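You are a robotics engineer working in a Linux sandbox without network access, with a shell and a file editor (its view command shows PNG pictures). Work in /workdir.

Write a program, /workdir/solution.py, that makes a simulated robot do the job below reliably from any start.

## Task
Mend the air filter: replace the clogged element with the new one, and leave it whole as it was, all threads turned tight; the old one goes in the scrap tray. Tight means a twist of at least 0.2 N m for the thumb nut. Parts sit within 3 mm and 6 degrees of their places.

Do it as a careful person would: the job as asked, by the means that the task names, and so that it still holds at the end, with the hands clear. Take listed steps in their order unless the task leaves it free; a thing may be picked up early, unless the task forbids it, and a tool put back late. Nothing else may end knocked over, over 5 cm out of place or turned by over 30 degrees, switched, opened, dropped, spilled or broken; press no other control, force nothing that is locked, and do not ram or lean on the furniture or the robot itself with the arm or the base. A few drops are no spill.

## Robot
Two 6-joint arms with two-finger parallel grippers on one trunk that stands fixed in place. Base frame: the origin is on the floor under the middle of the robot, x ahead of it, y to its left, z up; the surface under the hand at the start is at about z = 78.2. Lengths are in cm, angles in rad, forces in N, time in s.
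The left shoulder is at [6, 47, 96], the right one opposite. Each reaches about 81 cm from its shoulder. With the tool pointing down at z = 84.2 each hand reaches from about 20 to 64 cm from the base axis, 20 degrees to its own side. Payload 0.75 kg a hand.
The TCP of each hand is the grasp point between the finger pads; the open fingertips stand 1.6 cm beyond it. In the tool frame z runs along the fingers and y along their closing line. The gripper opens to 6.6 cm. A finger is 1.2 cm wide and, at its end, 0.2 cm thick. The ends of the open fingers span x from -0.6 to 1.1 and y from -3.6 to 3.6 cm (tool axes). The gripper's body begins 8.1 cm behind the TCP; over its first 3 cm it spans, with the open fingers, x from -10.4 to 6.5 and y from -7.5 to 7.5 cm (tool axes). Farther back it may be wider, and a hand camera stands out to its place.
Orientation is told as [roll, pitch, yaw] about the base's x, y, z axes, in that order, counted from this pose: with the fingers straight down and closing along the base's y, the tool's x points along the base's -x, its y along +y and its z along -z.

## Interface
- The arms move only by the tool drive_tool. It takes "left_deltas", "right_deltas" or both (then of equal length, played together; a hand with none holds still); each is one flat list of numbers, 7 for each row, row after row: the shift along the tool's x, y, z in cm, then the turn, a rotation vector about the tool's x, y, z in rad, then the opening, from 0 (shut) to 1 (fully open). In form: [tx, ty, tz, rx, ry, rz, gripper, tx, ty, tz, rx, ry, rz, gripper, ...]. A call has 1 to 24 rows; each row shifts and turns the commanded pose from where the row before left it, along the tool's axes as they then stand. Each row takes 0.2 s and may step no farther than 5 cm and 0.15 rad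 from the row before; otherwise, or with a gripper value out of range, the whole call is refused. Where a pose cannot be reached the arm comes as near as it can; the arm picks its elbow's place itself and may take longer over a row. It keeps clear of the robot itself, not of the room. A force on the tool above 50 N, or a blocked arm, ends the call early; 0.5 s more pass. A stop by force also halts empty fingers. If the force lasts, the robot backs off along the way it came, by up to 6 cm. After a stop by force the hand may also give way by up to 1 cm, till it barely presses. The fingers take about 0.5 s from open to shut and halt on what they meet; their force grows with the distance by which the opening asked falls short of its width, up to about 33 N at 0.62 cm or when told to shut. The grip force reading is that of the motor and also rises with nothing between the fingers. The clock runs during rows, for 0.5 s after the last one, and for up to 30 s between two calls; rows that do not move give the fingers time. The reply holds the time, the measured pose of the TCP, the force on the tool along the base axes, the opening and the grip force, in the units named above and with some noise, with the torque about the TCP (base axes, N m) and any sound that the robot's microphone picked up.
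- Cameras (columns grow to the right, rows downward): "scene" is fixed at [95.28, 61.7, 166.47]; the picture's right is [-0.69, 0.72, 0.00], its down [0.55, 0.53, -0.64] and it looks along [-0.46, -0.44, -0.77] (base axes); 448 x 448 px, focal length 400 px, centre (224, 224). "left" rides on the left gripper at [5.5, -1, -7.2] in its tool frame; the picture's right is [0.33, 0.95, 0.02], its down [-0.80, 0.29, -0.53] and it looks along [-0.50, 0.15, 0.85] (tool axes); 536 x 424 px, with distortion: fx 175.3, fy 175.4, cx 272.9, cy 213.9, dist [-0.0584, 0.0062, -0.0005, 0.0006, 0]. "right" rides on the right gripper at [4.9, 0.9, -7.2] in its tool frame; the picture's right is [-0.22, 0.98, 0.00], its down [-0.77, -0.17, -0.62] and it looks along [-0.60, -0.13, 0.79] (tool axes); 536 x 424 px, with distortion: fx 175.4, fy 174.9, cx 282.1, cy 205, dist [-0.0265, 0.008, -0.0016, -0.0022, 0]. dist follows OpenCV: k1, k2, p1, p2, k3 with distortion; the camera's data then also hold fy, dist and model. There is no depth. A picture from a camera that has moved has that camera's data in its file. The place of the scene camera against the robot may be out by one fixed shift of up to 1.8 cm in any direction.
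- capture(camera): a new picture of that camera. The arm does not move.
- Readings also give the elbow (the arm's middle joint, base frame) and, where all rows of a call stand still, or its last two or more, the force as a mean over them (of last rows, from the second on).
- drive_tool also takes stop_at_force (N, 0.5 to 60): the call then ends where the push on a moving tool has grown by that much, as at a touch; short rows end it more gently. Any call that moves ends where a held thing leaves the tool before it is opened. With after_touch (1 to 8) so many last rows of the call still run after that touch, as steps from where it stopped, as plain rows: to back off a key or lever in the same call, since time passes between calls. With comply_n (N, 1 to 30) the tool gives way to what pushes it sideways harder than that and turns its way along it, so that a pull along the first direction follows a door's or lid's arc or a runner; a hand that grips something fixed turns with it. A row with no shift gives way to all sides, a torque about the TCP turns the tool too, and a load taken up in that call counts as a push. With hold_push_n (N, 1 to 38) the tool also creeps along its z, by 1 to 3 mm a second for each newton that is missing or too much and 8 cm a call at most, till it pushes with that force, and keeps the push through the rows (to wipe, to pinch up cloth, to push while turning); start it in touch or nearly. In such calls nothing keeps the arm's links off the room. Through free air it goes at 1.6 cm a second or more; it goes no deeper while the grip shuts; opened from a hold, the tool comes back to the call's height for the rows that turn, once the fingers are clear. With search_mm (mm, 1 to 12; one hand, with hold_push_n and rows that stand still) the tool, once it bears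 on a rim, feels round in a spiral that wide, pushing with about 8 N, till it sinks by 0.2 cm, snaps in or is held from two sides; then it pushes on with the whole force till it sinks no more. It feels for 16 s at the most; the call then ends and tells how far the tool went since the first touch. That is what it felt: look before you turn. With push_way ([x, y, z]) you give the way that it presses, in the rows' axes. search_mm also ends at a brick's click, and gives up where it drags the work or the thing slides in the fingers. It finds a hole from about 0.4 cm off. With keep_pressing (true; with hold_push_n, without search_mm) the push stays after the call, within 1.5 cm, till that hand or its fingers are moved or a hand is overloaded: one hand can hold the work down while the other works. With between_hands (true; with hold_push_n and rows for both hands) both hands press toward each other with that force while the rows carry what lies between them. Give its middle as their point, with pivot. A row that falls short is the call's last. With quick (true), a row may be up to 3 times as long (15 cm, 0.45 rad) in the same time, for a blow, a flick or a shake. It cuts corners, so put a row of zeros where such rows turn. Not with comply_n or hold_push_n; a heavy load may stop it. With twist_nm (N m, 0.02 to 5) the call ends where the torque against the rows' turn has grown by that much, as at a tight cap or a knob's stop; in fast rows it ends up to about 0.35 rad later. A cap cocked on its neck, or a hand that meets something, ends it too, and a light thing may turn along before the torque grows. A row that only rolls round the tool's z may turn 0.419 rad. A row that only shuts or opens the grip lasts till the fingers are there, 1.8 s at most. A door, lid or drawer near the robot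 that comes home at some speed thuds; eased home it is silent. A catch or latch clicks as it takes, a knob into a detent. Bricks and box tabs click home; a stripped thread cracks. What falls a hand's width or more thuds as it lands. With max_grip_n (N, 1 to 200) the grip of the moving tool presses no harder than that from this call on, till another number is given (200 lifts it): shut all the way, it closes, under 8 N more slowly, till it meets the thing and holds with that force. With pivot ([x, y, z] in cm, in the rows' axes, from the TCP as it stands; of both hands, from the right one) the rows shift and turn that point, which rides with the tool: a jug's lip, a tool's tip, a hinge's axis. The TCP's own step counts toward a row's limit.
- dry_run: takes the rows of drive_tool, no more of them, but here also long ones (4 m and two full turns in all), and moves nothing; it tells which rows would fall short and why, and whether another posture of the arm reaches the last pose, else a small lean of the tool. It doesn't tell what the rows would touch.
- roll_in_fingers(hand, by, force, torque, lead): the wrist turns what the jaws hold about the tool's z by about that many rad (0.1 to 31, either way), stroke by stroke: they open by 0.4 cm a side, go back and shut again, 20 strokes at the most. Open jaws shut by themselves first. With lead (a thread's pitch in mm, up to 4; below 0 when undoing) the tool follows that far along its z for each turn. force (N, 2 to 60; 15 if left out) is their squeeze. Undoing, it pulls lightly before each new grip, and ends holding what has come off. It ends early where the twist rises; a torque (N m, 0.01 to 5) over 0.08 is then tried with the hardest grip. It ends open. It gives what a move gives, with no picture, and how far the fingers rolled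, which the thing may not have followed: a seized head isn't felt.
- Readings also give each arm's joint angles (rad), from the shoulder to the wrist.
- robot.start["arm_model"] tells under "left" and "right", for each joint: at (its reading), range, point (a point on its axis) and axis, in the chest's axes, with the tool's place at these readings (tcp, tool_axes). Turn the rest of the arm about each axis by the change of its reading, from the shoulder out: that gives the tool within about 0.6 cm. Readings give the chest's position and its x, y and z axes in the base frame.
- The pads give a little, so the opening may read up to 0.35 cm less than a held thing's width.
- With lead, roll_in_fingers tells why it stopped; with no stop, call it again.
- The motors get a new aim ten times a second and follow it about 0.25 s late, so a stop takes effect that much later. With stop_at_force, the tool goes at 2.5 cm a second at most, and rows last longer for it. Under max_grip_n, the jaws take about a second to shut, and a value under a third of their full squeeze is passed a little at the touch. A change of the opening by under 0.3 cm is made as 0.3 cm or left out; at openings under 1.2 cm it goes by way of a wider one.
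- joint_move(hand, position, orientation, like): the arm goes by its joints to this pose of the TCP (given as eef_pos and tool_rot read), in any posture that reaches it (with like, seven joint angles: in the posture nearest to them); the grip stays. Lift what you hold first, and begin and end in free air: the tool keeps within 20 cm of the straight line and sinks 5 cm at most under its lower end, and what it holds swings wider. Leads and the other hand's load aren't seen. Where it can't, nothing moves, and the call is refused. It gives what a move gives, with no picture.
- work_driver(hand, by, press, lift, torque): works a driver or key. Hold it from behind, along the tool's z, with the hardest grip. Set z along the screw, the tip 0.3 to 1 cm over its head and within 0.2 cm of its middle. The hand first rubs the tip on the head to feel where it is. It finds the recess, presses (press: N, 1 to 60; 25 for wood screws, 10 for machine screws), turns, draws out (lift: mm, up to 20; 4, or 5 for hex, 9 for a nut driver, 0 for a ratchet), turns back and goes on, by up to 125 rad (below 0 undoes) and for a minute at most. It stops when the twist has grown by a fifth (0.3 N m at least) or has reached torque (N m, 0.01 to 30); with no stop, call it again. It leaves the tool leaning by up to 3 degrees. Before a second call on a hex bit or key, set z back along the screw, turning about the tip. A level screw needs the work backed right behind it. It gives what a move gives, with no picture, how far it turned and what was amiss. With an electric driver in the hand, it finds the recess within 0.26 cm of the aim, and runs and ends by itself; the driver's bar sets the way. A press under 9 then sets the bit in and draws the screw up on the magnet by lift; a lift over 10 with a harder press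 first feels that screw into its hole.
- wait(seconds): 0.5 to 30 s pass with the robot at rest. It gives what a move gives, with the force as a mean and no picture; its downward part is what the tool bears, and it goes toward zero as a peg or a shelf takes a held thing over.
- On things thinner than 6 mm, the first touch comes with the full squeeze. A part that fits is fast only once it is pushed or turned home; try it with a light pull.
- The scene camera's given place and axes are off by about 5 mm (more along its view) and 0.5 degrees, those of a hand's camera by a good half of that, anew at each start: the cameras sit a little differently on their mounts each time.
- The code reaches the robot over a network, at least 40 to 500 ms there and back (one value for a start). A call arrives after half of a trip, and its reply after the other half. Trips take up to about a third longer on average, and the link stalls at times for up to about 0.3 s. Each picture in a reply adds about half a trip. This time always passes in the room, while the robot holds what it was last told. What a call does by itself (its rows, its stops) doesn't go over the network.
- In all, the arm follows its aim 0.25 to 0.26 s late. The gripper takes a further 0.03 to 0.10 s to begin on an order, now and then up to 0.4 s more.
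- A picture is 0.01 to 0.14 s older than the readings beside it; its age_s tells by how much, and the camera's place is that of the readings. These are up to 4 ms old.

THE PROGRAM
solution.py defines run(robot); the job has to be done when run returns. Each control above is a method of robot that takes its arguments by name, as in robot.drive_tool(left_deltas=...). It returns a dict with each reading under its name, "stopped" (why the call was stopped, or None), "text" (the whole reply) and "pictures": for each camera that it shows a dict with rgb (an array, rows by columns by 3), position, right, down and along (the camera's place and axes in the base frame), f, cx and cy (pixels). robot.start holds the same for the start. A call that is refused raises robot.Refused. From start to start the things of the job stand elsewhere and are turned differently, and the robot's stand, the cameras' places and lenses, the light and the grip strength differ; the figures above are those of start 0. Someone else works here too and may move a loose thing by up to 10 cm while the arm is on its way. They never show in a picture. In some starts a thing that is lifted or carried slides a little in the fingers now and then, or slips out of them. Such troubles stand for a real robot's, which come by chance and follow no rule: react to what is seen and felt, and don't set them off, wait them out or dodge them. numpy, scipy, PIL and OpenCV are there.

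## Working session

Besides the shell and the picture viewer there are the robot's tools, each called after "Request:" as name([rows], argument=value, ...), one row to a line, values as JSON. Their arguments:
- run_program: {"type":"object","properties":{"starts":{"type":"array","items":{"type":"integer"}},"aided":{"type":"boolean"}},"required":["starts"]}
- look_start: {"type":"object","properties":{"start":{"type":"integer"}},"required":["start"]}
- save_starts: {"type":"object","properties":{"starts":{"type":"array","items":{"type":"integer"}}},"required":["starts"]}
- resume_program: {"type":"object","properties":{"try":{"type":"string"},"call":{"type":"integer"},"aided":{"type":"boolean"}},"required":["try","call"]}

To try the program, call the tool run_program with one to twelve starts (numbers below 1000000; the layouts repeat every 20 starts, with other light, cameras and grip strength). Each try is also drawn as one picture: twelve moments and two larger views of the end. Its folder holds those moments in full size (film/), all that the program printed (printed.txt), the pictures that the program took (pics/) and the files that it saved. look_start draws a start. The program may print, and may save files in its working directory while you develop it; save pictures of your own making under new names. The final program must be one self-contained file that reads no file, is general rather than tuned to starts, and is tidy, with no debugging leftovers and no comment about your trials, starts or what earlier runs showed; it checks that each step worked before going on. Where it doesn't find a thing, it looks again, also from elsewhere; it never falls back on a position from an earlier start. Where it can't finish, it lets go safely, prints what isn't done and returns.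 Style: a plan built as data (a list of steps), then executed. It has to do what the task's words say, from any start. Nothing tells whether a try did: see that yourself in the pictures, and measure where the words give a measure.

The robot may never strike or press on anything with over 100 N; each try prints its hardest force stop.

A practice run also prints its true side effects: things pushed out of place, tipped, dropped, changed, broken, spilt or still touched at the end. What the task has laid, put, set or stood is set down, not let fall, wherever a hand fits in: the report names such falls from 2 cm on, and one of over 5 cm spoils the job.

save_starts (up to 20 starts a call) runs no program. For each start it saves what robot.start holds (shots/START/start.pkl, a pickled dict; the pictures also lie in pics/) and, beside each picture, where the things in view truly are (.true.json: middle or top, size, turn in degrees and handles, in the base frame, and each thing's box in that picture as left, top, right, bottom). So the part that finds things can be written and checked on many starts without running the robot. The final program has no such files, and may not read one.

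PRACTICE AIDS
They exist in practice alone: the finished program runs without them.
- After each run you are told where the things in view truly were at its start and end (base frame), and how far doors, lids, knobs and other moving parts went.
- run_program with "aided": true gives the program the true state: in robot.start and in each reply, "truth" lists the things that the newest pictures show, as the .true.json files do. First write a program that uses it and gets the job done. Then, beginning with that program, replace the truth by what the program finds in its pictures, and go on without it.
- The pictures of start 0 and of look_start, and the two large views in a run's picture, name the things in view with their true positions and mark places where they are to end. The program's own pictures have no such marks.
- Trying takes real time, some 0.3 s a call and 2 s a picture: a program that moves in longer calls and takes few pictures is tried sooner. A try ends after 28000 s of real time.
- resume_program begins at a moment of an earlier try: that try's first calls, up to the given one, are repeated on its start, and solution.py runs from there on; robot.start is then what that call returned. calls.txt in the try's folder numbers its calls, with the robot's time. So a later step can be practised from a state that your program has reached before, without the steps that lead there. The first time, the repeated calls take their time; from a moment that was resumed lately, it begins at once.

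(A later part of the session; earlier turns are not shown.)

```bash
cd /workdir && cat dev/mk.sh && dev/mk.sh && wc -l solution.py src/*.py && cat dev/tail.py && cat dev/sm.py
```

```text
#!/bin/sh
cd /workdir; cat src/*.py dev/tail.py "$@" > solution.py; python -m py_compile solution.py && wc -l solution.py
1886 solution.py
  1886 solution.py
   120 src/a_geom.py
    91 src/b_view.py
   249 src/c_arm.py
   201 src/d_bench.py
   228 src/e_parts.py
    30 src/f_things.py
   215 src/g_scene.py
   158 src/h_plan.py
   225 src/i_hand.py
   322 src/j_job.py
  3725 total

# ---- development only ----
import pickle as _pk, time as _tm, traceback as _tb, builtins as _bi
np.set_printoptions(precision=2,suppress=True,linewidth=200)
_L=[None];_out=open('notes.txt','w')
def _w(*a): _bi.print(*a,file=_out,flush=True)
def print(*a):
    _w('[%d t%.0f r%.0f]'%(_L[0]._n,_L[0].t,_tm.time()-_L[0].t0),*a)
    if str(a[0]).startswith((' ','Stop','The')): _bi.print(_L[0]._n,str(a[0])[:110])
_TN={'thumb nut':'thumb nut','bowl':'filter bowl','retainer':'element retainer','clogged element':'clogged element','new element':'new element','filter':'air filter base','tray':'scrap tray'}
def note(name,at,score=0,tag=''):
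    t=_L[0].truth.get(_TN.get(name));x=''
    if t: x='| true %s z0 %.1f tilt %s yaw %s'%(t['centre'][:2],t['foot_top_z'][0],t['tilt'],t['yaw'])
    _w('    %d'%_L[0]._n,name,tag,at[:3,3],'tilt %.0f'%np.degrees(angle_between(at[:3,2],UP)),'%.2f'%score,x)
class _Log:
    def __init__(s, robot):
        s._r = robot; s.start = robot.start; s.Refused = robot.Refused;s.t=0;s.t0=_tm.time()
        s._f = open('log.pkl', 'wb'); s._n = 0; s.truth = {}
        s._put('start', {}, robot.start)
    def _put(s, name, kw, r):
        for t in r.get('truth', []) or []: s.truth[t['name']] = t
        s.t=r.get('time_s',s.t)
        if name=='capture' and not _KEEP: r=dict(r,pictures={k:dict(v,rgb=cv2.imencode('.jpg',v['rgb'],[1,96])[1]) for k,v in r['pictures'].items()})
        _pk.dump((s._n, name, kw, r), s._f); s._f.flush()
    def __getattr__(s, name):
        fn = getattr(s._r, name)
        def call(**kw):
            s._n += 1
            try: r = fn(**kw)
            except s.Refused as e:
                s._put(name, kw, {'refused': str(e)}); _w('  REFUSED', s._n, name, e); raise
            s._put(name, kw, r)
            extra = [l for l in r.get('text', '').split('\n') if not l.startswith(('time_s', 'left_', 'right_', 'chest', 'taken', 'stops so far', 'left joints allow', 'right joints allow'))]
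            if extra: _w('  [%d %s]' % (s._n, name), ' | '.join(extra))
            return r
        return call
_KEEP=False;_run=run;_J=[None];_init=Job.__init__
def _i(s,r): _init(s,r);_J[0]=s
Job.__init__=_i
def run(robot):
    _L[0]=_Log(robot)
    try: _run(_L[0])
    except Exception: _w(_tb.format_exc());_bi.print(_tb.format_exc()[-600:])
    j=_J[0]
    if j and j.scene:
        b=j.scene.bench
        _pk.dump(dict(arms=[{k:getattr(a,k) for k in('offsets','shift','flex','mount','told_mount')} for a in j.arms],height=b.height,tones=b.tones.astype(np.float16),bare=b.bare,scale=j.scene.scale,poses={t.name:t.pose for t in j.scene.things()}),open('state.pkl','wb'))
import sys,re,glob
for d in sorted(glob.glob('/workdir/runs/%s*'%sys.argv[1])):
    L=open(d+'/notes.txt').read().split('\n');print('==',d.split('/')[-1])
    g=lambda k:[l for l in L if re.search(k,l)];val=lambda l:l.split('|')[0].split()[-1]
    print(' proud',' '.join(val(l) for l in g(r'\d proud')))
    tw=g('nut twist');print(' twist',' '.join(val(l)+('@'+l.split()[-1][:-2] if '|' in l else '') for l in tw),'idle',tw and tw[-1].split(']')[0].split()[-1])
    print(' seated',' '.join(l.split()[1][:3]+l.split('seated ')[1][0]+':'+val(l) for l in g('seated')),' down',' '.join(val(l) for l in g(r'\d down')))
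    for l in g(r'^\[.*\]   |heard|REFUSED|Stopped'): print('  ',l[:130])
    lo={}
    for l in g(r'^    \d+ (thumb nut|bowl|retainer|new element|clogged element|filter) (\d|held) '):
        k=re.match(r' +\d+ (\w+)\D*?(\d|held) ',l);k=k.group(1)[:3]+k.group(2)[0];lo.setdefault(k,[]).append(float(val(l)))
    print(' low',' '.join('%s %.2f'%(k,min(v)) for k,v in sorted(lo.items()) if min(v)<(.36 if k[:3]=='bow' else .5)))
```

```bash
cd /workdir && cat src/a_geom.py src/b_view.py src/c_arm.py
```

```text
"""Replace the clogged element of an air filter with two soft, imprecise arms.

The hand cameras first map the bench top, which calibrates both arms.  The parts are
then located by fitting their outlines, and the steps of PLAN are carried out and checked
one by one.  Lengths are in cm, angles in rad; poses are 4 x 4 matrices in the base frame.
"""
import copy
import functools
import itertools

import cv2
import numpy as np
from scipy.optimize import least_squares
from scipy.spatial.transform import Rotation

UP = np.array([0.0, 0.0, 1.0])


class Failure(Exception):
    """Something did not work, but may when tried again."""


class DeadEnd(Exception):
    """The job can't go on."""


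def first(items):
    return items[0]


# ---------------------------------------------------------------- geometry

def unit(v):
    return v / (np.linalg.norm(v, axis=-1, keepdims=True) + 1e-12)


def norm(v):
    return np.linalg.norm(v, axis=-1)


def angle_between(a, b):
    return float(np.arccos(np.clip(a @ b, -1, 1)))


def rot_x(a):
    c, s = np.cos(a), np.sin(a)
    return np.array([[1, 0, 0], [0, c, -s], [0, s, c]])


def rot_y(a):
    c, s = np.cos(a), np.sin(a)
    return np.array([[c, 0, s], [0, 1, 0], [-s, 0, c]])


def rot_z(a):
    c, s = np.cos(a), np.sin(a)
    return np.array([[c, -s, 0], [s, c, 0], [0, 0, 1]])


def circle(count):
    a = np.linspace(0, 2 * np.pi, count, endpoint=False)
    return np.c_[np.cos(a), np.sin(a), np.zeros(count)]


def turn(vector):
    return cv2.Rodrigues(np.array(vector, float))[0]


def turn_vector(matrix):
    return Rotation.from_matrix(matrix).as_rotvec()


def turn_onto(a, b):
    """The shortest turn that takes the direction a to the direction b."""
    across = np.cross(a, b)
    if norm(across) < 1e-9:
        across = np.cross(a, [0.6, 0.8, 0.0])
    return turn(unit(across) * angle_between(a, b))


def pose(position=(0, 0, 0), axes=np.eye(3)):
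    matrix = np.eye(4)
    matrix[:3, :3], matrix[:3, 3] = axes, position
    return matrix


def inverse(p):
    return pose(-p[:3, :3].T @ p[:3, 3], p[:3, :3].T)


def apply(p, points):
    return np.asarray(points, float) @ p[:3, :3].T + p[:3, 3]


def shifted(p, by):
    return pose(p[:3, 3] + by, p[:3, :3])


def blend(a, b, share):
    swing = turn_vector(a[:3, :3].T @ b[:3, :3])
    return pose(a[:3, 3] + share * (b[:3, 3] - a[:3, 3]), a[:3, :3] @ turn(share * swing))


def gap(a, b):
    """Shift and turn (base axes) that lead from pose a to pose b."""
    return np.r_[b[:3, 3] - a[:3, 3], turn_vector(b[:3, :3] @ a[:3, :3].T)]


def nudged(p, by):
    return pose(p[:3, 3] + by[:3], turn(by[3:]) @ p[:3, :3])


FINGERS_DOWN = np.diag([-1.0, 1.0, -1.0])


def hand_axes(heading, lean=0.0, spin=0.0):
    """Fingers down, leaning toward the heading, and spun about their own direction."""
    return rot_z(heading) @ rot_y(-lean) @ FINGERS_DOWN @ rot_z(spin)


# ---------------------------------------------------------------- pictures

# Convex pieces of one finger in tool axes, with y counted outward from its pad.
FINGER = [np.array(piece) for piece in (
    [(-0.6, 0.15, 1.75), (0.7, 0.0, 1.75), (0.7, 0.25, 1.75), (2.3, 0.45, -3.95), (2.3, 2.1, -3.95),
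     (-1.85, 0.4, -4.45), (-1.85, 2.0, -4.45)],
    [(2.4, 0.3, -4.2), (2.85, 0.2, -4.7), (2.85, 2.35, -4.7), (2.4, 2.35, -4.2), (3.1, 2.3, -5.6),
     (2.3, 0.4, -8.1), (2.3, 2.8, -8.1), (-1.2, 0.4, -8.1), (-1.2, 2.8, -8.1), (-1.85, 0.4, -4.45)])]


class View:
    """A picture with its camera; a hand's view also knows its arm's state."""

    def __init__(self, picture):
        self.rgb = np.ascontiguousarray(picture['rgb'])
        self.image = cv2.GaussianBlur(self.rgb.astype(np.float32), (0, 0), 0.6)
        self.focal = np.array([picture['f'], picture.get('fy', picture['f'])])
        self.centre = np.array([picture['cx'], picture['cy']]) - 0.5
        self.lens = np.array(picture.get('dist', np.zeros(5)), float)[:4]
        axes = np.array([picture['right'], picture['down'], picture['along']]).T
        self.told = pose(picture['position'], Rotation.from_matrix(axes).as_matrix())
        self.pose = self.told.copy()
        self.clear = np.ones(self.rgb.shape[:2], np.uint8)
        self.arm = self.joints = self.tool = self.opening = None

    @property
    def eye(self):
        return self.pose[:3, 3]

    def contrast(self):
        """Per pixel, the doubled direction of the colour gradient, of length up to one."""
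        dx, dy = (cv2.Sobel(self.image, cv2.CV_32F, *order) / 8 for order in ((1, 0), (0, 1)))
        xx, xy, yy = (dx * dx).sum(2), (dx * dy).sum(2), (dy * dy).sum(2)
        faint = (3 + 0.04 * self.image.mean(2)) ** 2
        return np.dstack([xx - yy, 2 * xy]) * (self.clear / (xx + yy + faint))[..., None]

    def directions(self, points):
        return unit(apply(inverse(self.pose), points))

    def pixels_of(self, local):
        depth = np.maximum(local[..., 2], np.hypot(local[..., 0], local[..., 1]) / 5 + 1e-6)
        x, y = local[..., 0] / depth, local[..., 1] / depth
        k1, k2, p1, p2 = self.lens
        r = np.minimum(x * x + y * y, 4.5)
        swell = 1 + k1 * r + k2 * r * r
        bent = np.stack([x * swell + 2 * p1 * x * y + p2 * (r + 2 * x * x),
                         y * swell + p1 * (r + 2 * y * y) + 2 * p2 * x * y], -1)
        return np.where(local[..., 2:] > 0, bent * self.focal + self.centre, -1e3)

    def project(self, points):
        return self.pixels_of(apply(inverse(self.pose), points))

    def sees(self, pixels):
        return sample(self.clear, pixels, cv2.INTER_NEAREST) > 0

    def mask(self, corners):
        """Leave out what the convex body with these corners covers."""
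        shares = np.linspace(0, 1, 6)[:, None, None, None]
        points = (corners[:, None] * shares + corners[None] * (1 - shares)).reshape(-1, 3)
        local = apply(inverse(self.pose), points)
        outline = self.pixels_of(local[local[:, 2] > 0.05]).round().astype(np.int32)
        covered = np.zeros_like(self.clear)
        covered[[0, -1]] = covered[:, [0, -1]] = 1
        if len(outline):
            cv2.fillConvexPoly(covered, cv2.convexHull(outline), 1)
        self.clear = self.clear * (1 - cv2.dilate(covered, disc(3)))

    def without(self, bodies):
        """A copy of the view with these convex bodies left out."""
        rest = copy.copy(self)
        for corners in bodies:
            rest.mask(corners)
        rest.contrast = self.contrast * rest.clear[..., None]
        return rest


def disc(radius):
    size = 2 * int(round(radius)) + 1
    return cv2.getStructuringElement(cv2.MORPH_ELLIPSE, (size, size))


def sample(image, pixels, mode=cv2.INTER_LINEAR):
    """The image's values at an array of pixels of any shape; zero outside."""
    count = pixels.size // 2
    grid = np.zeros((count // 1024 + 1, 1024, 2), np.float32)
    grid.reshape(-1, 2)[:count] = pixels.reshape(-1, 2)
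    values = cv2.remap(image, grid, None, mode).reshape((-1,) + image.shape[2:])
    return values[:count].reshape(pixels.shape[:-1] + image.shape[2:])


# ---------------------------------------------------------------- arms

FULL_OPENING = 6.6
TIP = 1.6                                   # fingertips beyond the TCP
PINCH = np.array([0.0, 0.0, 1.0])           # where the pads bear, in tool axes
UPPER_ARM = np.array([6.0, 0.0, 30.0])      # shoulder to elbow with the shoulder at zero
FOREARM, HAND = 30.0, 19.97
FLANGE = np.array([[0, 0, 1.0], [0, 1, 0], [-1, 0, 0]])
STICTION = np.array([0.003, 0.012, 0.007, 0.001, 0.001, 0.005])   # lag of each joint
STIFFNESS = 27500.0                         # of shoulder, elbow and wrist, N cm per rad
MAX_SPIN = 2.98
LEAST_ELBOW = 0.36                          # a little short of the straight arm


class Arm:
    """One arm, with its calibration and the pose that it was last told to take."""

    def __init__(self, robot, name):
        self.robot, self.name = robot, name
        self.side = 1 if name == 'left' else -1
        self.signs = np.array([-self.side, 1, 1, -self.side, 1, -self.side])
        self.shoulder = np.add(robot.start['arm_model'][name]['point'][1],
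                               np.round(robot.start['chest position'], 1))
        self.offsets, self.shift, self.flex = np.zeros(6), np.zeros(3), np.zeros(2)
        self.reading = robot.start
        self.told_mount = inverse(self.read_pose) @ View(robot.start['pictures'][name]).told
        self.mount = self.told_mount.copy()
        self.ways = np.zeros(6)             # -1 to 1: how each joint last moved
        self.press = 0.0
        self.command = self.command_for(self.joints)
        self.grip = 1.0
        self.aim = self.pose

    # kinematics as the motors see them
    def chain(self, q):
        """Elbow, wrist and tool pose for these joint angles."""
        waist = rot_z(q[0])
        fore = waist @ rot_y(q[1] + q[2] - np.pi / 2)
        axes = fore @ rot_x(q[3]) @ rot_y(q[4]) @ rot_x(q[5]) @ FLANGE
        elbow = self.shoulder + waist @ rot_y(q[1]) @ UPPER_ARM
        wrist = elbow + FOREARM * fore[:, 0]
        return elbow, wrist, pose(wrist + HAND * axes[:, 2], axes)

    def forward(self, q):
        return self.chain(q)[2]

    def solve(self, tool):
        wrist = tool[:3, 3] - HAND * tool[:3, 2] - self.shoulder
        span, upper = norm(wrist), norm(UPPER_ARM)
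        heading, rise = np.arctan2(wrist[1], wrist[0]), np.arcsin(wrist[2] / span)
        above = np.arccos(np.clip((upper ** 2 + span ** 2 - FOREARM ** 2) / (2 * upper * span), -1, 1))
        below = np.arccos(np.clip((FOREARM ** 2 + span ** 2 - upper ** 2) / (2 * FOREARM * span), -1, 1))
        shoulder = np.arctan2(UPPER_ARM[2], UPPER_ARM[0]) - rise - above
        m = (rot_z(heading) @ rot_y(below - rise)).T @ tool[:3, :3] @ FLANGE.T
        return np.array([heading, shoulder, np.pi / 2 - shoulder - rise + below,
                         np.arctan2(m[1, 0], -m[2, 0]), np.arccos(np.clip(m[0, 0], -1, 1)),
                         np.arctan2(m[0, 1], m[0, 2])])

    @staticmethod
    def levers(q):
        """How hard gravity pulls on shoulder and elbow, about 1 at full stretch."""
        fore = np.sin(q[1] + q[2]) + 0.3 * np.sin(q[1] + q[2] + q[4])
        return np.array([0.5 * (np.sin(q[1] + 0.2) + fore), fore])

    def sag(self, q):
        return np.r_[0, self.levers(q) * [0.026, 0.009], 0, 0.001, 0]

    # calibrated kinematics
    def joint_errors(self, q):
        return self.offsets + np.r_[0, self.flex * self.levers(q), 0, 0, 0]

    def corrected(self, read, q):
        """Where the tool truly is when the motors read this pose and these angles."""
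        true = shifted(self.forward(q + self.joint_errors(q)), self.shift)
        return true @ inverse(self.forward(q)) @ read

    def joints_for(self, tool):
        q = self.solve(shifted(tool, -self.shift))
        return q - self.joint_errors(q)

    def strain(self, tool):
        """0 for an easy pose, growing toward the joints' limits, infinite beyond them."""
        q = self.joints_for(tool)
        if not (LEAST_ELBOW < q[2] < 2.6 and -0.8 < q[1] < 1.19 and abs(q[3]) < 1.9
                and 0.3 < q[4] < 2.15 and abs(q[5]) < MAX_SPIN):
            return np.inf
        return 2 * max(0, 0.85 - q[2]) + 2 * max(0, 0.6 - q[4])

    # readings
    @property
    def read_pose(self):
        axes = Rotation.from_euler('xyz', self.reading[self.name + '_tool_rot']).as_matrix()
        return pose(self.reading[self.name + '_eef_pos'], axes @ FINGERS_DOWN)

    @property
    def joints(self):
        return self.signs * np.delete(self.reading[self.name + '_joint angles'], 2)

    @property
    def pose(self):
        return self.corrected(self.read_pose, self.joints)

    @property
    def opening(self):
        return self.reading[self.name + '_gripper_width']

    @property
    def twist(self):
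        """Torque that works against a positive roll of the tool."""
        return -float(np.dot(self.reading[self.name + '_moment'], self.read_pose[:3, 2]))

    def heading_to(self, point):
        return float(np.arctan2(point[1] - self.shoulder[1], point[0] - self.shoulder[0]))

    def photo(self):
        view = View(self.robot.capture(camera=self.name)['pictures'][self.name])
        view.arm, view.joints, view.opening = self, self.joints, self.opening
        view.tool = self.read_pose
        self.place_view(view)
        return view

    def place_view(self, view):
        tool = self.corrected(view.told @ inverse(self.told_mount), view.joints)
        view.pose, view.clear = tool @ self.mount, np.ones_like(view.clear)
        for piece, side in itertools.product(FINGER, (1, -1)):
            view.mask(apply(tool, (piece + [0, view.opening / 2, 0]) * [1, side, 1]))

    # motion
    def command_for(self, q):
        """What to tell the soft arm so that it comes to these angles and presses as wanted."""
        elbow, wrist, tool = self.chain(q)
        levers = (tool[:3, 3] - [self.shoulder, elbow, wrist]) @ rot_z(q[0])[:, 0]
        give = np.insert(levers, [0, 2, 3], 0) * self.press / STIFFNESS
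        return self.forward(q - self.sag(q) + self.ways * STICTION + give)

    def swing_to(self, tool):
        """Move through free air by the joints; this also fixes the commanded pose."""
        q = self.joints_for(tool)
        self.ways, self.press = np.clip(4 * (q - self.joints) / STICTION, -1, 1), 0.0
        command = self.command_for(q)
        angles = Rotation.from_matrix(command[:3, :3] @ FINGERS_DOWN).as_euler('xyz')
        try:
            self.reading = self.robot.joint_move(
                hand=self.name, position=command[:3, 3].tolist(), orientation=angles.tolist(),
                like=np.insert(self.signs * q, 2, 0).tolist())
        except self.robot.Refused:
            between = np.linspace(self.joints_for(self.aim), q, 13)[1:]
            return self.follow([self.corrected(self.forward(each), each) for each in between])
        self.command, self.aim = command, tool
        return self.stop()

    def stop(self):
        """Why the last call ended early, or None; the arm then holds the pose it got to."""
        reason = self.reading['stopped']
        if reason:
            self.command, self.aim = self.read_pose, self.pose
        elif 'out of reach' in self.reading['text']:
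            self.command, self.aim, reason = self.command_for(self.joints), self.pose, 'out of reach'
        return reason

    def follow(self, waypoints, speed=12.0, rate=0.6, press=0.0, rest=1, **options):
        """Drive through true poses; returns why the robot stopped early, or None."""
        self.press = press
        if press:
            self.ways[1:3] = 1
        before, commands = self.joints_for(self.aim), []
        for goal in waypoints:
            way = gap(self.aim, goal)
            count = int(max(1, np.ceil(5 * max(norm(way[:3]) / speed, norm(way[3:]) / rate))))
            for k in range(count):
                q = self.joints_for(blend(self.aim, goal, (k + 1) / count))
                self.ways = np.clip(self.ways + 4 * (q - before) / STICTION, -1, 1)
                commands.append(self.command_for(q))
                before = q
            self.aim = goal
        rows = []
        for command in commands:
            start, way = self.command, gap(self.command, command)
            count = int(max(norm(way[:3]) / 4.8, norm(way[3:]) / 0.146)) + 1
            for k in range(count):
                step = inverse(self.command) @ blend(start, command, (k + 1) / count)
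                rows.append(self.row(step[:3, 3], turn_vector(step[:3, :3])))
        return self.send(rows + [self.row()] * rest, **options)

    def row(self, shift=(0, 0, 0), swing=(0, 0, 0)):
        """One row for drive_tool, rounded as the robot takes it."""
        shift, swing = np.round(shift, 2), np.round(swing, 3)
        self.command = self.command @ pose(shift, turn(swing))
        return np.r_[shift, swing, round(self.grip, 3)]

    def send(self, rows, **options):
        for batch in np.array_split(rows, (len(rows) + 23) // 24):
            self.reading = self.robot.drive_tool(**{self.name + '_deltas': batch.ravel().tolist()}, **options)
            if self.stop():
                break
        return self.stop()

    def move_by(self, shift, **options):
        return self.follow([shifted(self.aim, shift)], **options)

    def roll_to(self, spin, rate=2.0, **options):
        """Turn the last joint alone."""
        angle = spin - self.joints_for(self.aim)[5]
        count = int(5 * abs(angle) / rate) + 1
        self.aim = self.aim @ pose(axes=rot_z(angle))
        rows = [self.row(swing=(0, 0, angle / count)) for _ in range(count)]
        return self.send(rows + [self.row()], **options)

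    def set_grip(self, opening, **options):
        self.grip = float(np.clip(opening / FULL_OPENING, 0, 1))
        return self.send([self.row()], **options)

    def reach(self, tool, **options):
        """Move on by as much as the hand is read to be short of this pose."""
        return self.follow([nudged(self.aim, gap(self.pose, tool))], **options)

    def descend(self, height, **options):
        """Come to a height from above, in ever shorter steps, since the joints stick and slip."""
        for _ in range(10):
            above = self.pose[2, 3] - height
            if -0.25 < above < 0.17:
                return None
            if self.pose[2, 3] - self.aim[2, 3] > 1.8:
                break
            stopped = self.move_by((0.2 - above if above < 0 else -max(above - 0.6, 0.7 * above)) * UP, **options)
            if stopped:
                return stopped
        return 'it does not get to the height'

    def relax(self):
        """Stop pressing on anything, without moving."""
        self.aim, self.ways = self.pose, np.zeros(6)
        return self.follow([self.aim])

    def swayed(self, point, by):
        """The aim with a point of the tool moved sideways by the wrist, which sticks least."""
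        lever = self.pose[:3, :3] @ (point + HAND * UP)
        swing = np.cross(UP, by) / lever[2]
        return nudged(self.aim, np.r_[np.cross(swing, HAND * self.aim[:3, 2]), swing])

    def steer(self, point, target, within):
        """Bring a point of the tool over the target."""
        for _ in range(4):
            miss = (target - apply(self.pose, point)) * [1, 1, 0]
            if norm(miss) < within:
                return
            self.follow([shifted(self.aim, miss) if norm(miss) > 0.45 else self.swayed(point, miss)])
```

```bash
cd /workdir && cat src/h_plan.py src/i_hand.py
```

```text
# ---------------------------------------------------------------- choosing poses and paths

BODY = np.array([(x, y, z) for x in np.linspace(-10.4, 6.5, 7) for y in np.linspace(-7.5, 7.5, 6) for z in (-8.1, -13)]
                + [(x, y, -6.5) for x in (4, 6.5) for y in (-2, 2)])
FINGER_EDGES = np.array([(x + wider * share, y + thicker * share, TIP - 6 * share)
                         for share in (0, 0.2, 0.4, 0.7, 1.0) for x, wider in ((-0.6, -1.3), (0.7, 2.0))
                         for y, thicker in ((0, 0.4), (0.3, 2.0))])
ARM_RADIUS = 4.0
TRAVEL_HEIGHT = 15.0                        # of fingertips and load: above the filter


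def lean_of(tool):
    return angle_between(tool[:3, 2], -UP)


class Planner:
    """Rates and picks poses of the hands; a cost is infinite where a pose can't be taken."""

    def __init__(self, scene):
        self.scene = scene

    def clearances(self, arm, q, opening, ignore=(), load=np.zeros((0, 3))):
        """For the bench and each thing, its distances from the fingers with their load and from the arm."""
        elbow, wrist, tool = arm.chain(q + arm.joint_errors(q))
        fingers = FINGER_EDGES + [0, opening / 2, 0]
        fine = np.vstack([fingers, fingers * [1, -1, 1], load])
        links = np.linspace(wrist, elbow, 8)
        points = np.vstack([apply(tool, fine), apply(tool, BODY), links]) + arm.shift
        distances = np.array([points[:, 2] - self.scene.bench.height]
                             + [thing.distance(points) for thing in self.scene.things() if thing not in ignore])
        distances[:, -len(links):] -= ARM_RADIUS
        return distances[:, :len(fine)].min(1), distances[:, len(fine):].min(1)

    def cost(self, arm, tool, rise=0.0, opening=FULL_OPENING, ignore=()):
        """The cost of coming straight down by `rise` to this pose."""
        strain = arm.strain(tool)
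        if np.isfinite(strain):
            strain = max(strain, arm.strain(shifted(tool, rise * UP)))
        q = arm.joints_for(tool)
        if not np.isfinite(strain) or abs(q[5]) > MAX_SPIN - 0.2:
            return np.inf
        fingers, body = self.clearances(arm, q, opening, ignore)
        if fingers.min() < 0.1 or body.min() < 0.6:
            return np.inf
        return strain + np.maximum(1 - fingers[1:] / 1.5, 0).sum() + 2 * np.maximum(1 - body / 3, 0).sum()

    def rise(self, part, threaded):
        """How far a part is lifted to be free."""
        return self.scene.base.height - part.seat + 1.3 if threaded else max(part.height, 3.5) + 0.5

    @staticmethod
    def opening_for(part):
        return min(FULL_OPENING, 2 * part.hold[0] + 2.2 * part.hold[0] / part.radius)

    def grasps(self, arm, part):
        """For each pitch of the hand against the part's axis: cost, tool pose, and the part in its axes."""
        axis, rise = part.pose[:3, 2], self.rise(part, self.scene.on_stud(part))
        frame = rot_z(np.arctan2(axis[1], axis[0])) @ rot_y(part.tilt)
        frames = [frame, frame @ rot_y(np.pi)] if part.reversible else [frame]
        tips = FINGER_EDGES[:4] + [0, part.hold[0], 0]
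        floor = max(part.lowest, self.scene.bench.height - 0.1) + 0.25
        for axes, pitch in itertools.product(frames, np.linspace(-np.pi, np.pi, 40, endpoint=False)):
            at, options = pose(part.middle - axes[:, 2] * part.height / 2, axes), []
            for heading in np.linspace(0, 2 * np.pi, 24, endpoint=False):
                hand = axes @ hand_axes(heading, pitch)
                tool = pose(apply(at, part.hold[1] * UP) - hand @ PINCH, hand)
                if lean_of(tool) < 1.15 and abs(hand[2, 1]) < 0.25:
                    lowest = apply(tool, np.vstack([tips, tips * [1, -1, 1]]))[:, 2].min()
                    short = max(0, floor - lowest)
                    tool = shifted(tool, short * UP)
                    cost = self.cost(arm, tool, rise, self.opening_for(part), [part])
                    options.append((cost + 3 * short + 4 * abs(hand[2, 1]) + lean_of(tool) ** 2, tool))
            cost, tool = min(options, key=first, default=(np.inf, None))
            if np.isfinite(cost):
                yield cost, tool, inverse(tool) @ at

    def placement(self, arm, part, grip, spot, threaded=False, tilts=(0.0,)):
        """Cost and pose of the tool for setting a part, held with this grip, down on a spot."""
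        best, rise, opening = (np.inf, None), self.rise(part, threaded), self.opening_for(part)
        pitch = np.arctan2(-grip[0, 2], -grip[2, 2])
        for tilt in tilts:
            lean = pitch - np.sign(pitch) * tilt
            if abs(lean) > 1.2 or 5 * tilt > best[0]:
                continue
            for heading in np.linspace(0, 2 * np.pi, 24, endpoint=False):
                tool = pose(axes=hand_axes(heading, lean))
                at = tool @ grip
                tool[:3, 3] = spot - np.r_[apply(at, part.height / 2 * UP)[:2], part.rims(at)[:, 2].min()]
                cost = self.cost(arm, shifted(tool, 0.2 * UP), rise, opening, [part]) + 5 * tilt + lean ** 2
                if tilt > 0.5 and np.isfinite(cost):
                    regrasp = pose(tool[:3, 3], hand_axes(heading, -0.8 * np.sign(pitch)))
                    cost += min(4, self.cost(arm, shifted(regrasp, UP), rise, opening, [part]))
                best = min(best, (cost + 0.02 * abs(arm.joints_for(tool)[5]), tool), key=first)
        return best

    def free_spots(self, part, arms):
        """A few bare places with room for a part, handy for these arms and apart from the rest."""
        scene = self.scene
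        spots = scene.spots[::8, ::8]
        room = scene.room[::8, ::8] - part.radius
        costs = 0.03 * norm(spots - scene.on_axis(0))
        for thing in scene.things():
            if isinstance(thing, Block):
                room = np.minimum(room, thing.distance(spots) - part.radius)
                costs += 0.2 * np.maximum(0, 0.4 * thing.boxes[:, 4].max() - thing.distance(spots))
            elif thing is not part:
                apart = norm((spots - thing.middle)[..., :2]) - thing.radius - part.radius
                room = np.minimum(room, apart - 1)
                costs += 0.15 * np.maximum(0, 4 + 0.3 * thing.height - apart)
        costs += np.where(room > 0.3, 0.5 * np.maximum(0, 2.5 - room), np.inf)
        for arm in arms:
            costs += 0.12 * np.maximum(0, norm((spots - arm.shoulder)[..., :2]) - 54)
        for _ in range(4):
            index = np.unravel_index(costs.argmin(), costs.shape)
            if np.isfinite(costs[index]):
                yield costs[index], spots[index]
            costs[norm(spots - spots[index]) < 6] = np.inf

    def viewpoint(self, arm, point, distance, spin, load=None):
        """Cost and pose of the tool for looking at a point from about this distance, past its load."""
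        options = []
        past = np.array([4.0, 0.0, load.height]) if load else np.zeros(3)
        for lean, farther, aside in itertools.product((0, 0.3, 0.6, 0.9, 1.15), (0, 4, 9), (0, -0.5, 0.5)):
            axes = hand_axes(arm.heading_to(point), lean, spin + aside)
            tool = pose(point - axes @ (past + (distance + farther) * UP), axes)
            cost = self.cost(arm, shifted(tool, -UP), 1.0, ignore=[load])
            options.append((cost + lean + 0.12 * farther + 0.5 * abs(aside), tool))
        return min(options, key=first)

    @staticmethod
    def raised(arm, tool, height):
        """The pose lifted to at least this height, and drawn in or leant as far as that takes."""
        heading = rot_z(arm.heading_to(tool[:3, 3]))
        for back, lean in sorted(itertools.product(range(0, 24, 2), (0, 0.25, 0.5)), key=lambda o: o[0] + 40 * o[1]):
            above = nudged(tool, np.r_[max(0, height - tool[2, 3]) * UP - back * heading[:, 0], -lean * heading[:, 1]])
            if np.isfinite(arm.strain(above)):
                return above
        return tool

    def route(self, arm, goal, ignore=(), load=np.zeros((0, 3))):
        """Poses to swing through to the goal: as low as keeps clear of everything."""
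        start, routes = arm.pose, []
        below = -min((np.vstack([load, TIP * UP]) @ tool[2, :3]).min() for tool in (start, goal))
        near = norm((goal - start)[:2, 3]) < 6
        for more in (-99, 0, 4, 8, 12)[0 if near else 1:]:
            height = self.scene.bench.height + TRAVEL_HEIGHT + below + more
            poses = [self.raised(arm, tool, height) for tool in (start, goal) if tool[2, 3] < height - 0.5] + [goal]
            joints = [arm.joints] + [arm.joints_for(tool) for tool in poses]
            least = np.inf
            for a, b in zip(joints, joints[1:]):
                for q in np.linspace(a, b, int(norm((b - a) * [30, 30, 20, 10, 10, 6])) + 2):
                    least = min(least, np.min(self.clearances(arm, q, arm.opening, ignore, load)))
            routes.append((min(least, 2.0) - 0.1 * len(routes), poses))
            if least > 2:
                break
        return max(routes, key=first)[1]


# ---------------------------------------------------------------- handling

SURVEY = [  # x, y toward the arm's side, z, lean and spin of the poses that map the bench
    (33, 22, 106, 0.25, 0.3), (44, 14, 106, 0.3, -0.9), (49, 10, 100, 0.5, 0.0),
    (44, 2, 101, 0.45, 1.0), (38, -4, 101, 0.4, -0.5), (33, 4, 101, 0.0, 1.9),
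    (34, 10, 100, 0.0, 0.4), (34, 10, 100, 0.0, -1.6), (27, 14, 101, -0.35, 0.0)]
REST = (26, 38, 110)
CARRYING_GRIP = 14
GUARD = dict(speed=2.5, stop_at_force=25)


class Handler:
    """Looks at parts, and takes and puts them, with one arm at work and the other at rest."""

    def __init__(self, robot):
        self.robot = robot
        self.arms = [Arm(robot, 'left'), Arm(robot, 'right')]
        self.arm = self.scene = self.planner = None
        self.held = self.grip = None

    # moving
    @staticmethod
    def rest_pose(arm):
        point = np.multiply(REST, [1, arm.side, 1])
        return pose(point, hand_axes(arm.heading_to(point), 0.2))

    def use(self, arm):
        if self.arm not in (arm, None):
            self.travel(self.rest_pose(self.arm))
        self.arm = arm

    def travel(self, goal):
        load = ([self.held], self.held.rims(self.grip)) if self.held else ()
        for tool in self.planner.route(self.arm, goal, *load):
            self.check(self.arm.swing_to(tool))

    def check(self, stopped):
        """After a move: the load is still there, and nothing was in the way."""
        part = self.held
        if part:
            part.pose = self.arm.pose @ self.grip
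            if self.arm.opening < part.hold[0]:
                self.held = None
                self.scene.let_fall(part)
                raise Failure(f'the {part.name} slipped out of the fingers')
        if stopped:
            raise Failure(f'the {self.arm.name} arm stopped: {stopped}')

    # looking
    def tour(self):
        """Pictures of the whole bench."""
        views = []
        self.use(None)
        for arm in self.arms:
            arm.swing_to(self.rest_pose(arm))
        for arm in self.arms:
            for x, y, z, lean, spin in SURVEY:
                point = (x, arm.side * y, z)
                tool = pose(point, hand_axes(arm.heading_to(point), lean, -arm.side * spin))
                if np.isfinite(arm.strain(tool)):
                    arm.swing_to(tool)
                    arm.set_grip(FULL_OPENING)
                    views.append(arm.photo())
            arm.swing_to(self.rest_pose(arm))
        return views

    def look(self, point, distance, spins=(-1.2, 1.2)):
        """Pictures of a point from several sides."""
        plans = {arm: [self.planner.viewpoint(arm, point, distance, spin, self.held) for spin in spins]
                 for arm in ([self.arm] if self.held else self.arms)}
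        self.use(min(plans, key=lambda arm: np.mean([min(cost, 9) for cost, _ in plans[arm]]) - 2 * (arm is self.arm)))
        views = []
        for cost, tool in plans[self.arm][::1 if self.arm.joints[5] < 0 else -1]:
            if np.isfinite(cost):
                self.travel(tool)
                self.check(self.arm.set_grip(0 if self.held else FULL_OPENING))
                views.append(self.arm.photo())
                if self.held:
                    views[-1].mask(self.held.rims(self.held.pose))
        return views

    def inspect(self, part):
        """Look closely at where a part is thought to be; tells whether it is there."""
        top = self.scene.base if self.scene.on_stud(part) else part
        point = np.r_[part.middle[:2], top.rims(top.pose)[:, 2].max()]
        return self.scene.refit(part, self.look(point, 5))

    def find(self, part):
        """Look for a part where it was, then round about, then all over the bench."""
        scene = self.scene
        last = None if part.pose is None else part.middle
        if last is not None and self.inspect(part):
            return
        mounted = scene.on_stud(part)
        for wide in (False, True, True):
            if wide or last is None:
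                views = self.tour()
            else:
                views = self.look(np.r_[last[:2], scene.bench.height], 19, (-2.3, -0.8, 0.8, 2.3))
            if mounted and scene.search_filter(views) and part.pose is not None and self.inspect(part):
                return
            if part is not scene.base:
                for part.pose in scene.candidates(part, views, last):
                    if self.inspect(part):
                        return
                part.pose = None
        raise DeadEnd(f'the {part.name} is nowhere to be seen')

    def watch_load(self):
        """See how the load sits in the fingers; glass is turned to show against other backgrounds."""
        part, arm, views = self.held, self.arm, []
        spin = arm.joints_for(arm.aim)[5]
        for back in (0.7, 0.35, 0) if part.glassy else (0,):
            if part.glassy:
                self.check(arm.roll_to(spin - np.copysign(back, spin), 1.0))
            views.append(arm.photo())
        tool = arm.pose
        for view in views:
            view.pose = views[-1].pose
        part.pose = tool @ self.grip
        found = self.scene.refit_held(part, views, tool)
        if found is not None:
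            note('regrip', inverse(part.pose) @ found)  #DEV
            part.pose, self.grip = found, inverse(tool) @ found
        return views[-1]

    # taking
    def shut_on(self, part, force):
        self.check(self.arm.set_grip(0, max_grip_n=force))
        if not -0.8 < self.arm.opening - 2 * part.hold[0] < 0.5:
            raise Failure(f'the fingers missed the {part.name}')

    def approach(self, part, tool, rise):
        """Bring the open fingers round a part, making sure on the way that it is still there."""
        arm, before = self.arm, part.middle
        self.travel(shifted(tool, rise * UP))
        self.check(arm.set_grip(self.planner.opening_for(part)))
        if not self.scene.refit(part, [arm.photo()]):
            raise Failure(f'the {part.name} is not where it was')
        tool = shifted(tool, part.middle - before)
        arm.steer(PINCH, apply(tool, PINCH), 0.2)
        self.check(arm.descend(tool[2, 3], **GUARD))
        arm.steer(PINCH, apply(tool, PINCH), 0.1)

    def take(self, part, tool):
        arm, rise = self.arm, self.planner.rise(part, self.scene.on_stud(part))
        self.approach(part, tool, rise)
        self.shut_on(part, CARRYING_GRIP)
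        self.scene.refit(part, [arm.photo()])
        if part.reversible and part.pose[:3, 2] @ (apply(tool, PINCH) - part.middle) < 0:
            part.pose = part.flipped(part.pose)
        self.held, self.grip = part, inverse(arm.pose) @ part.pose
        self.check(arm.move_by(rise * UP, speed=4))
        self.watch_load()

    # putting
    def release(self, rise):
        part, arm = self.held, self.arm
        self.check(arm.relax())
        self.held = None
        self.check(arm.set_grip(max(self.planner.opening_for(part), arm.opening + 1)))
        self.check(arm.move_by(rise * UP, speed=6))

    def tool_for(self, at):
        """The nearest pose of the tool that gives the load this place and axis."""
        tool = self.arm.pose
        axes = turn_onto((tool @ self.grip)[:3, 2], at[:3, 2]) @ tool[:3, :3]
        return pose(at[:3, 3] - axes @ self.grip[:3, 3], axes)

    def lower(self, level, gates=(), axis=None):
        """Lower the load till it rests on something; returns how far that is above the level.

        The steps are short at the gates, and a look shows that it has passed them rather than
        swung in the fingers.  With an axis, each step centres its bore on that.
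        """
        part, arm = self.held, self.arm
        lows = [np.inf] * 3 + [part.lowest]
        while (lows[-1] > level - 0.15 and lows[-2] > level + 0.12
               and lows[-4] - lows[-1] > 0.12 and arm.pose[2, 3] - arm.aim[2, 3] < 1.5):
            ahead = [gate for gate in gates if gate < lows[-1] + 0.3]
            step = np.clip(lows[-1] - max([level] + ahead) - 0.9, 0.3, 2.5)
            bore = part.bores[0, 1] * UP * bool(ahead)
            miss = np.zeros(3) if axis is None else axis - apply(part.pose, bore)
            self.check(arm.follow([shifted(arm.swayed(apply(self.grip, bore), 0.6 * miss), -step * UP)], **GUARD))
            if ahead and ahead[0] > part.lowest + 0.3 and not part.glassy:
                self.watch_load()
                if part.tilt > 0.2:
                    break
            lows.append(part.lowest)
            note('step', pose(miss * [1, 1, 0] + (lows[-1] - level) * UP), arm.reading[arm.name + '_ft_force'][2])  #DEV
        return lows[-1] - level

    def set_down(self, tool):
        """Stand the load where it would be with the tool in this pose."""
        part, rise, at = self.held, self.planner.rise(self.held, False), tool @ self.grip
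        self.travel(shifted(tool, rise * UP))
        self.watch_load()
        self.check(self.arm.reach(self.tool_for(shifted(at, UP)), **GUARD))
        short = self.lower(part.rims(at)[:, 2].min())
        note('down', part.pose, short)  #DEV
        self.release(rise)

    def thread_on(self, tool):
        """Lower the load over the stud, lifting it and trying a little aside where it catches."""
        part, arm, scene = self.held, self.arm, self.scene
        rise, foot = self.planner.rise(part, True), scene.on_axis(0)
        self.travel(shifted(tool, rise * UP))
        if not scene.refit_filter([self.watch_load()]):
            self.find(scene.base)
            self.travel(shifted(tool, scene.on_axis(rise) - foot))
            self.watch_load()
        height = part.rest + rise
        for count in range(6):
            self.check(arm.reach(self.tool_for(pose(scene.on_axis(height))), **GUARD))
            aside = 0.06 * np.sqrt(count) * rot_z(2.4 * count)[:, 0]
            short = self.lower(foot[2] + part.rest, foot[2] + part.gates, scene.on_axis(0) + aside)
            note(part.name, part.pose, short, 'seated %d' % count)  #DEV
            if short < 0.2:
                return self.release(rise)
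            height = part.rest + short + 1.3
            self.check(arm.relax() or arm.move_by(1.5 * UP, speed=4))
            scene.refit_filter([arm.photo() if part.glassy else self.watch_load()])
        raise Failure(f'the {part.name} does not go over the stud')
```

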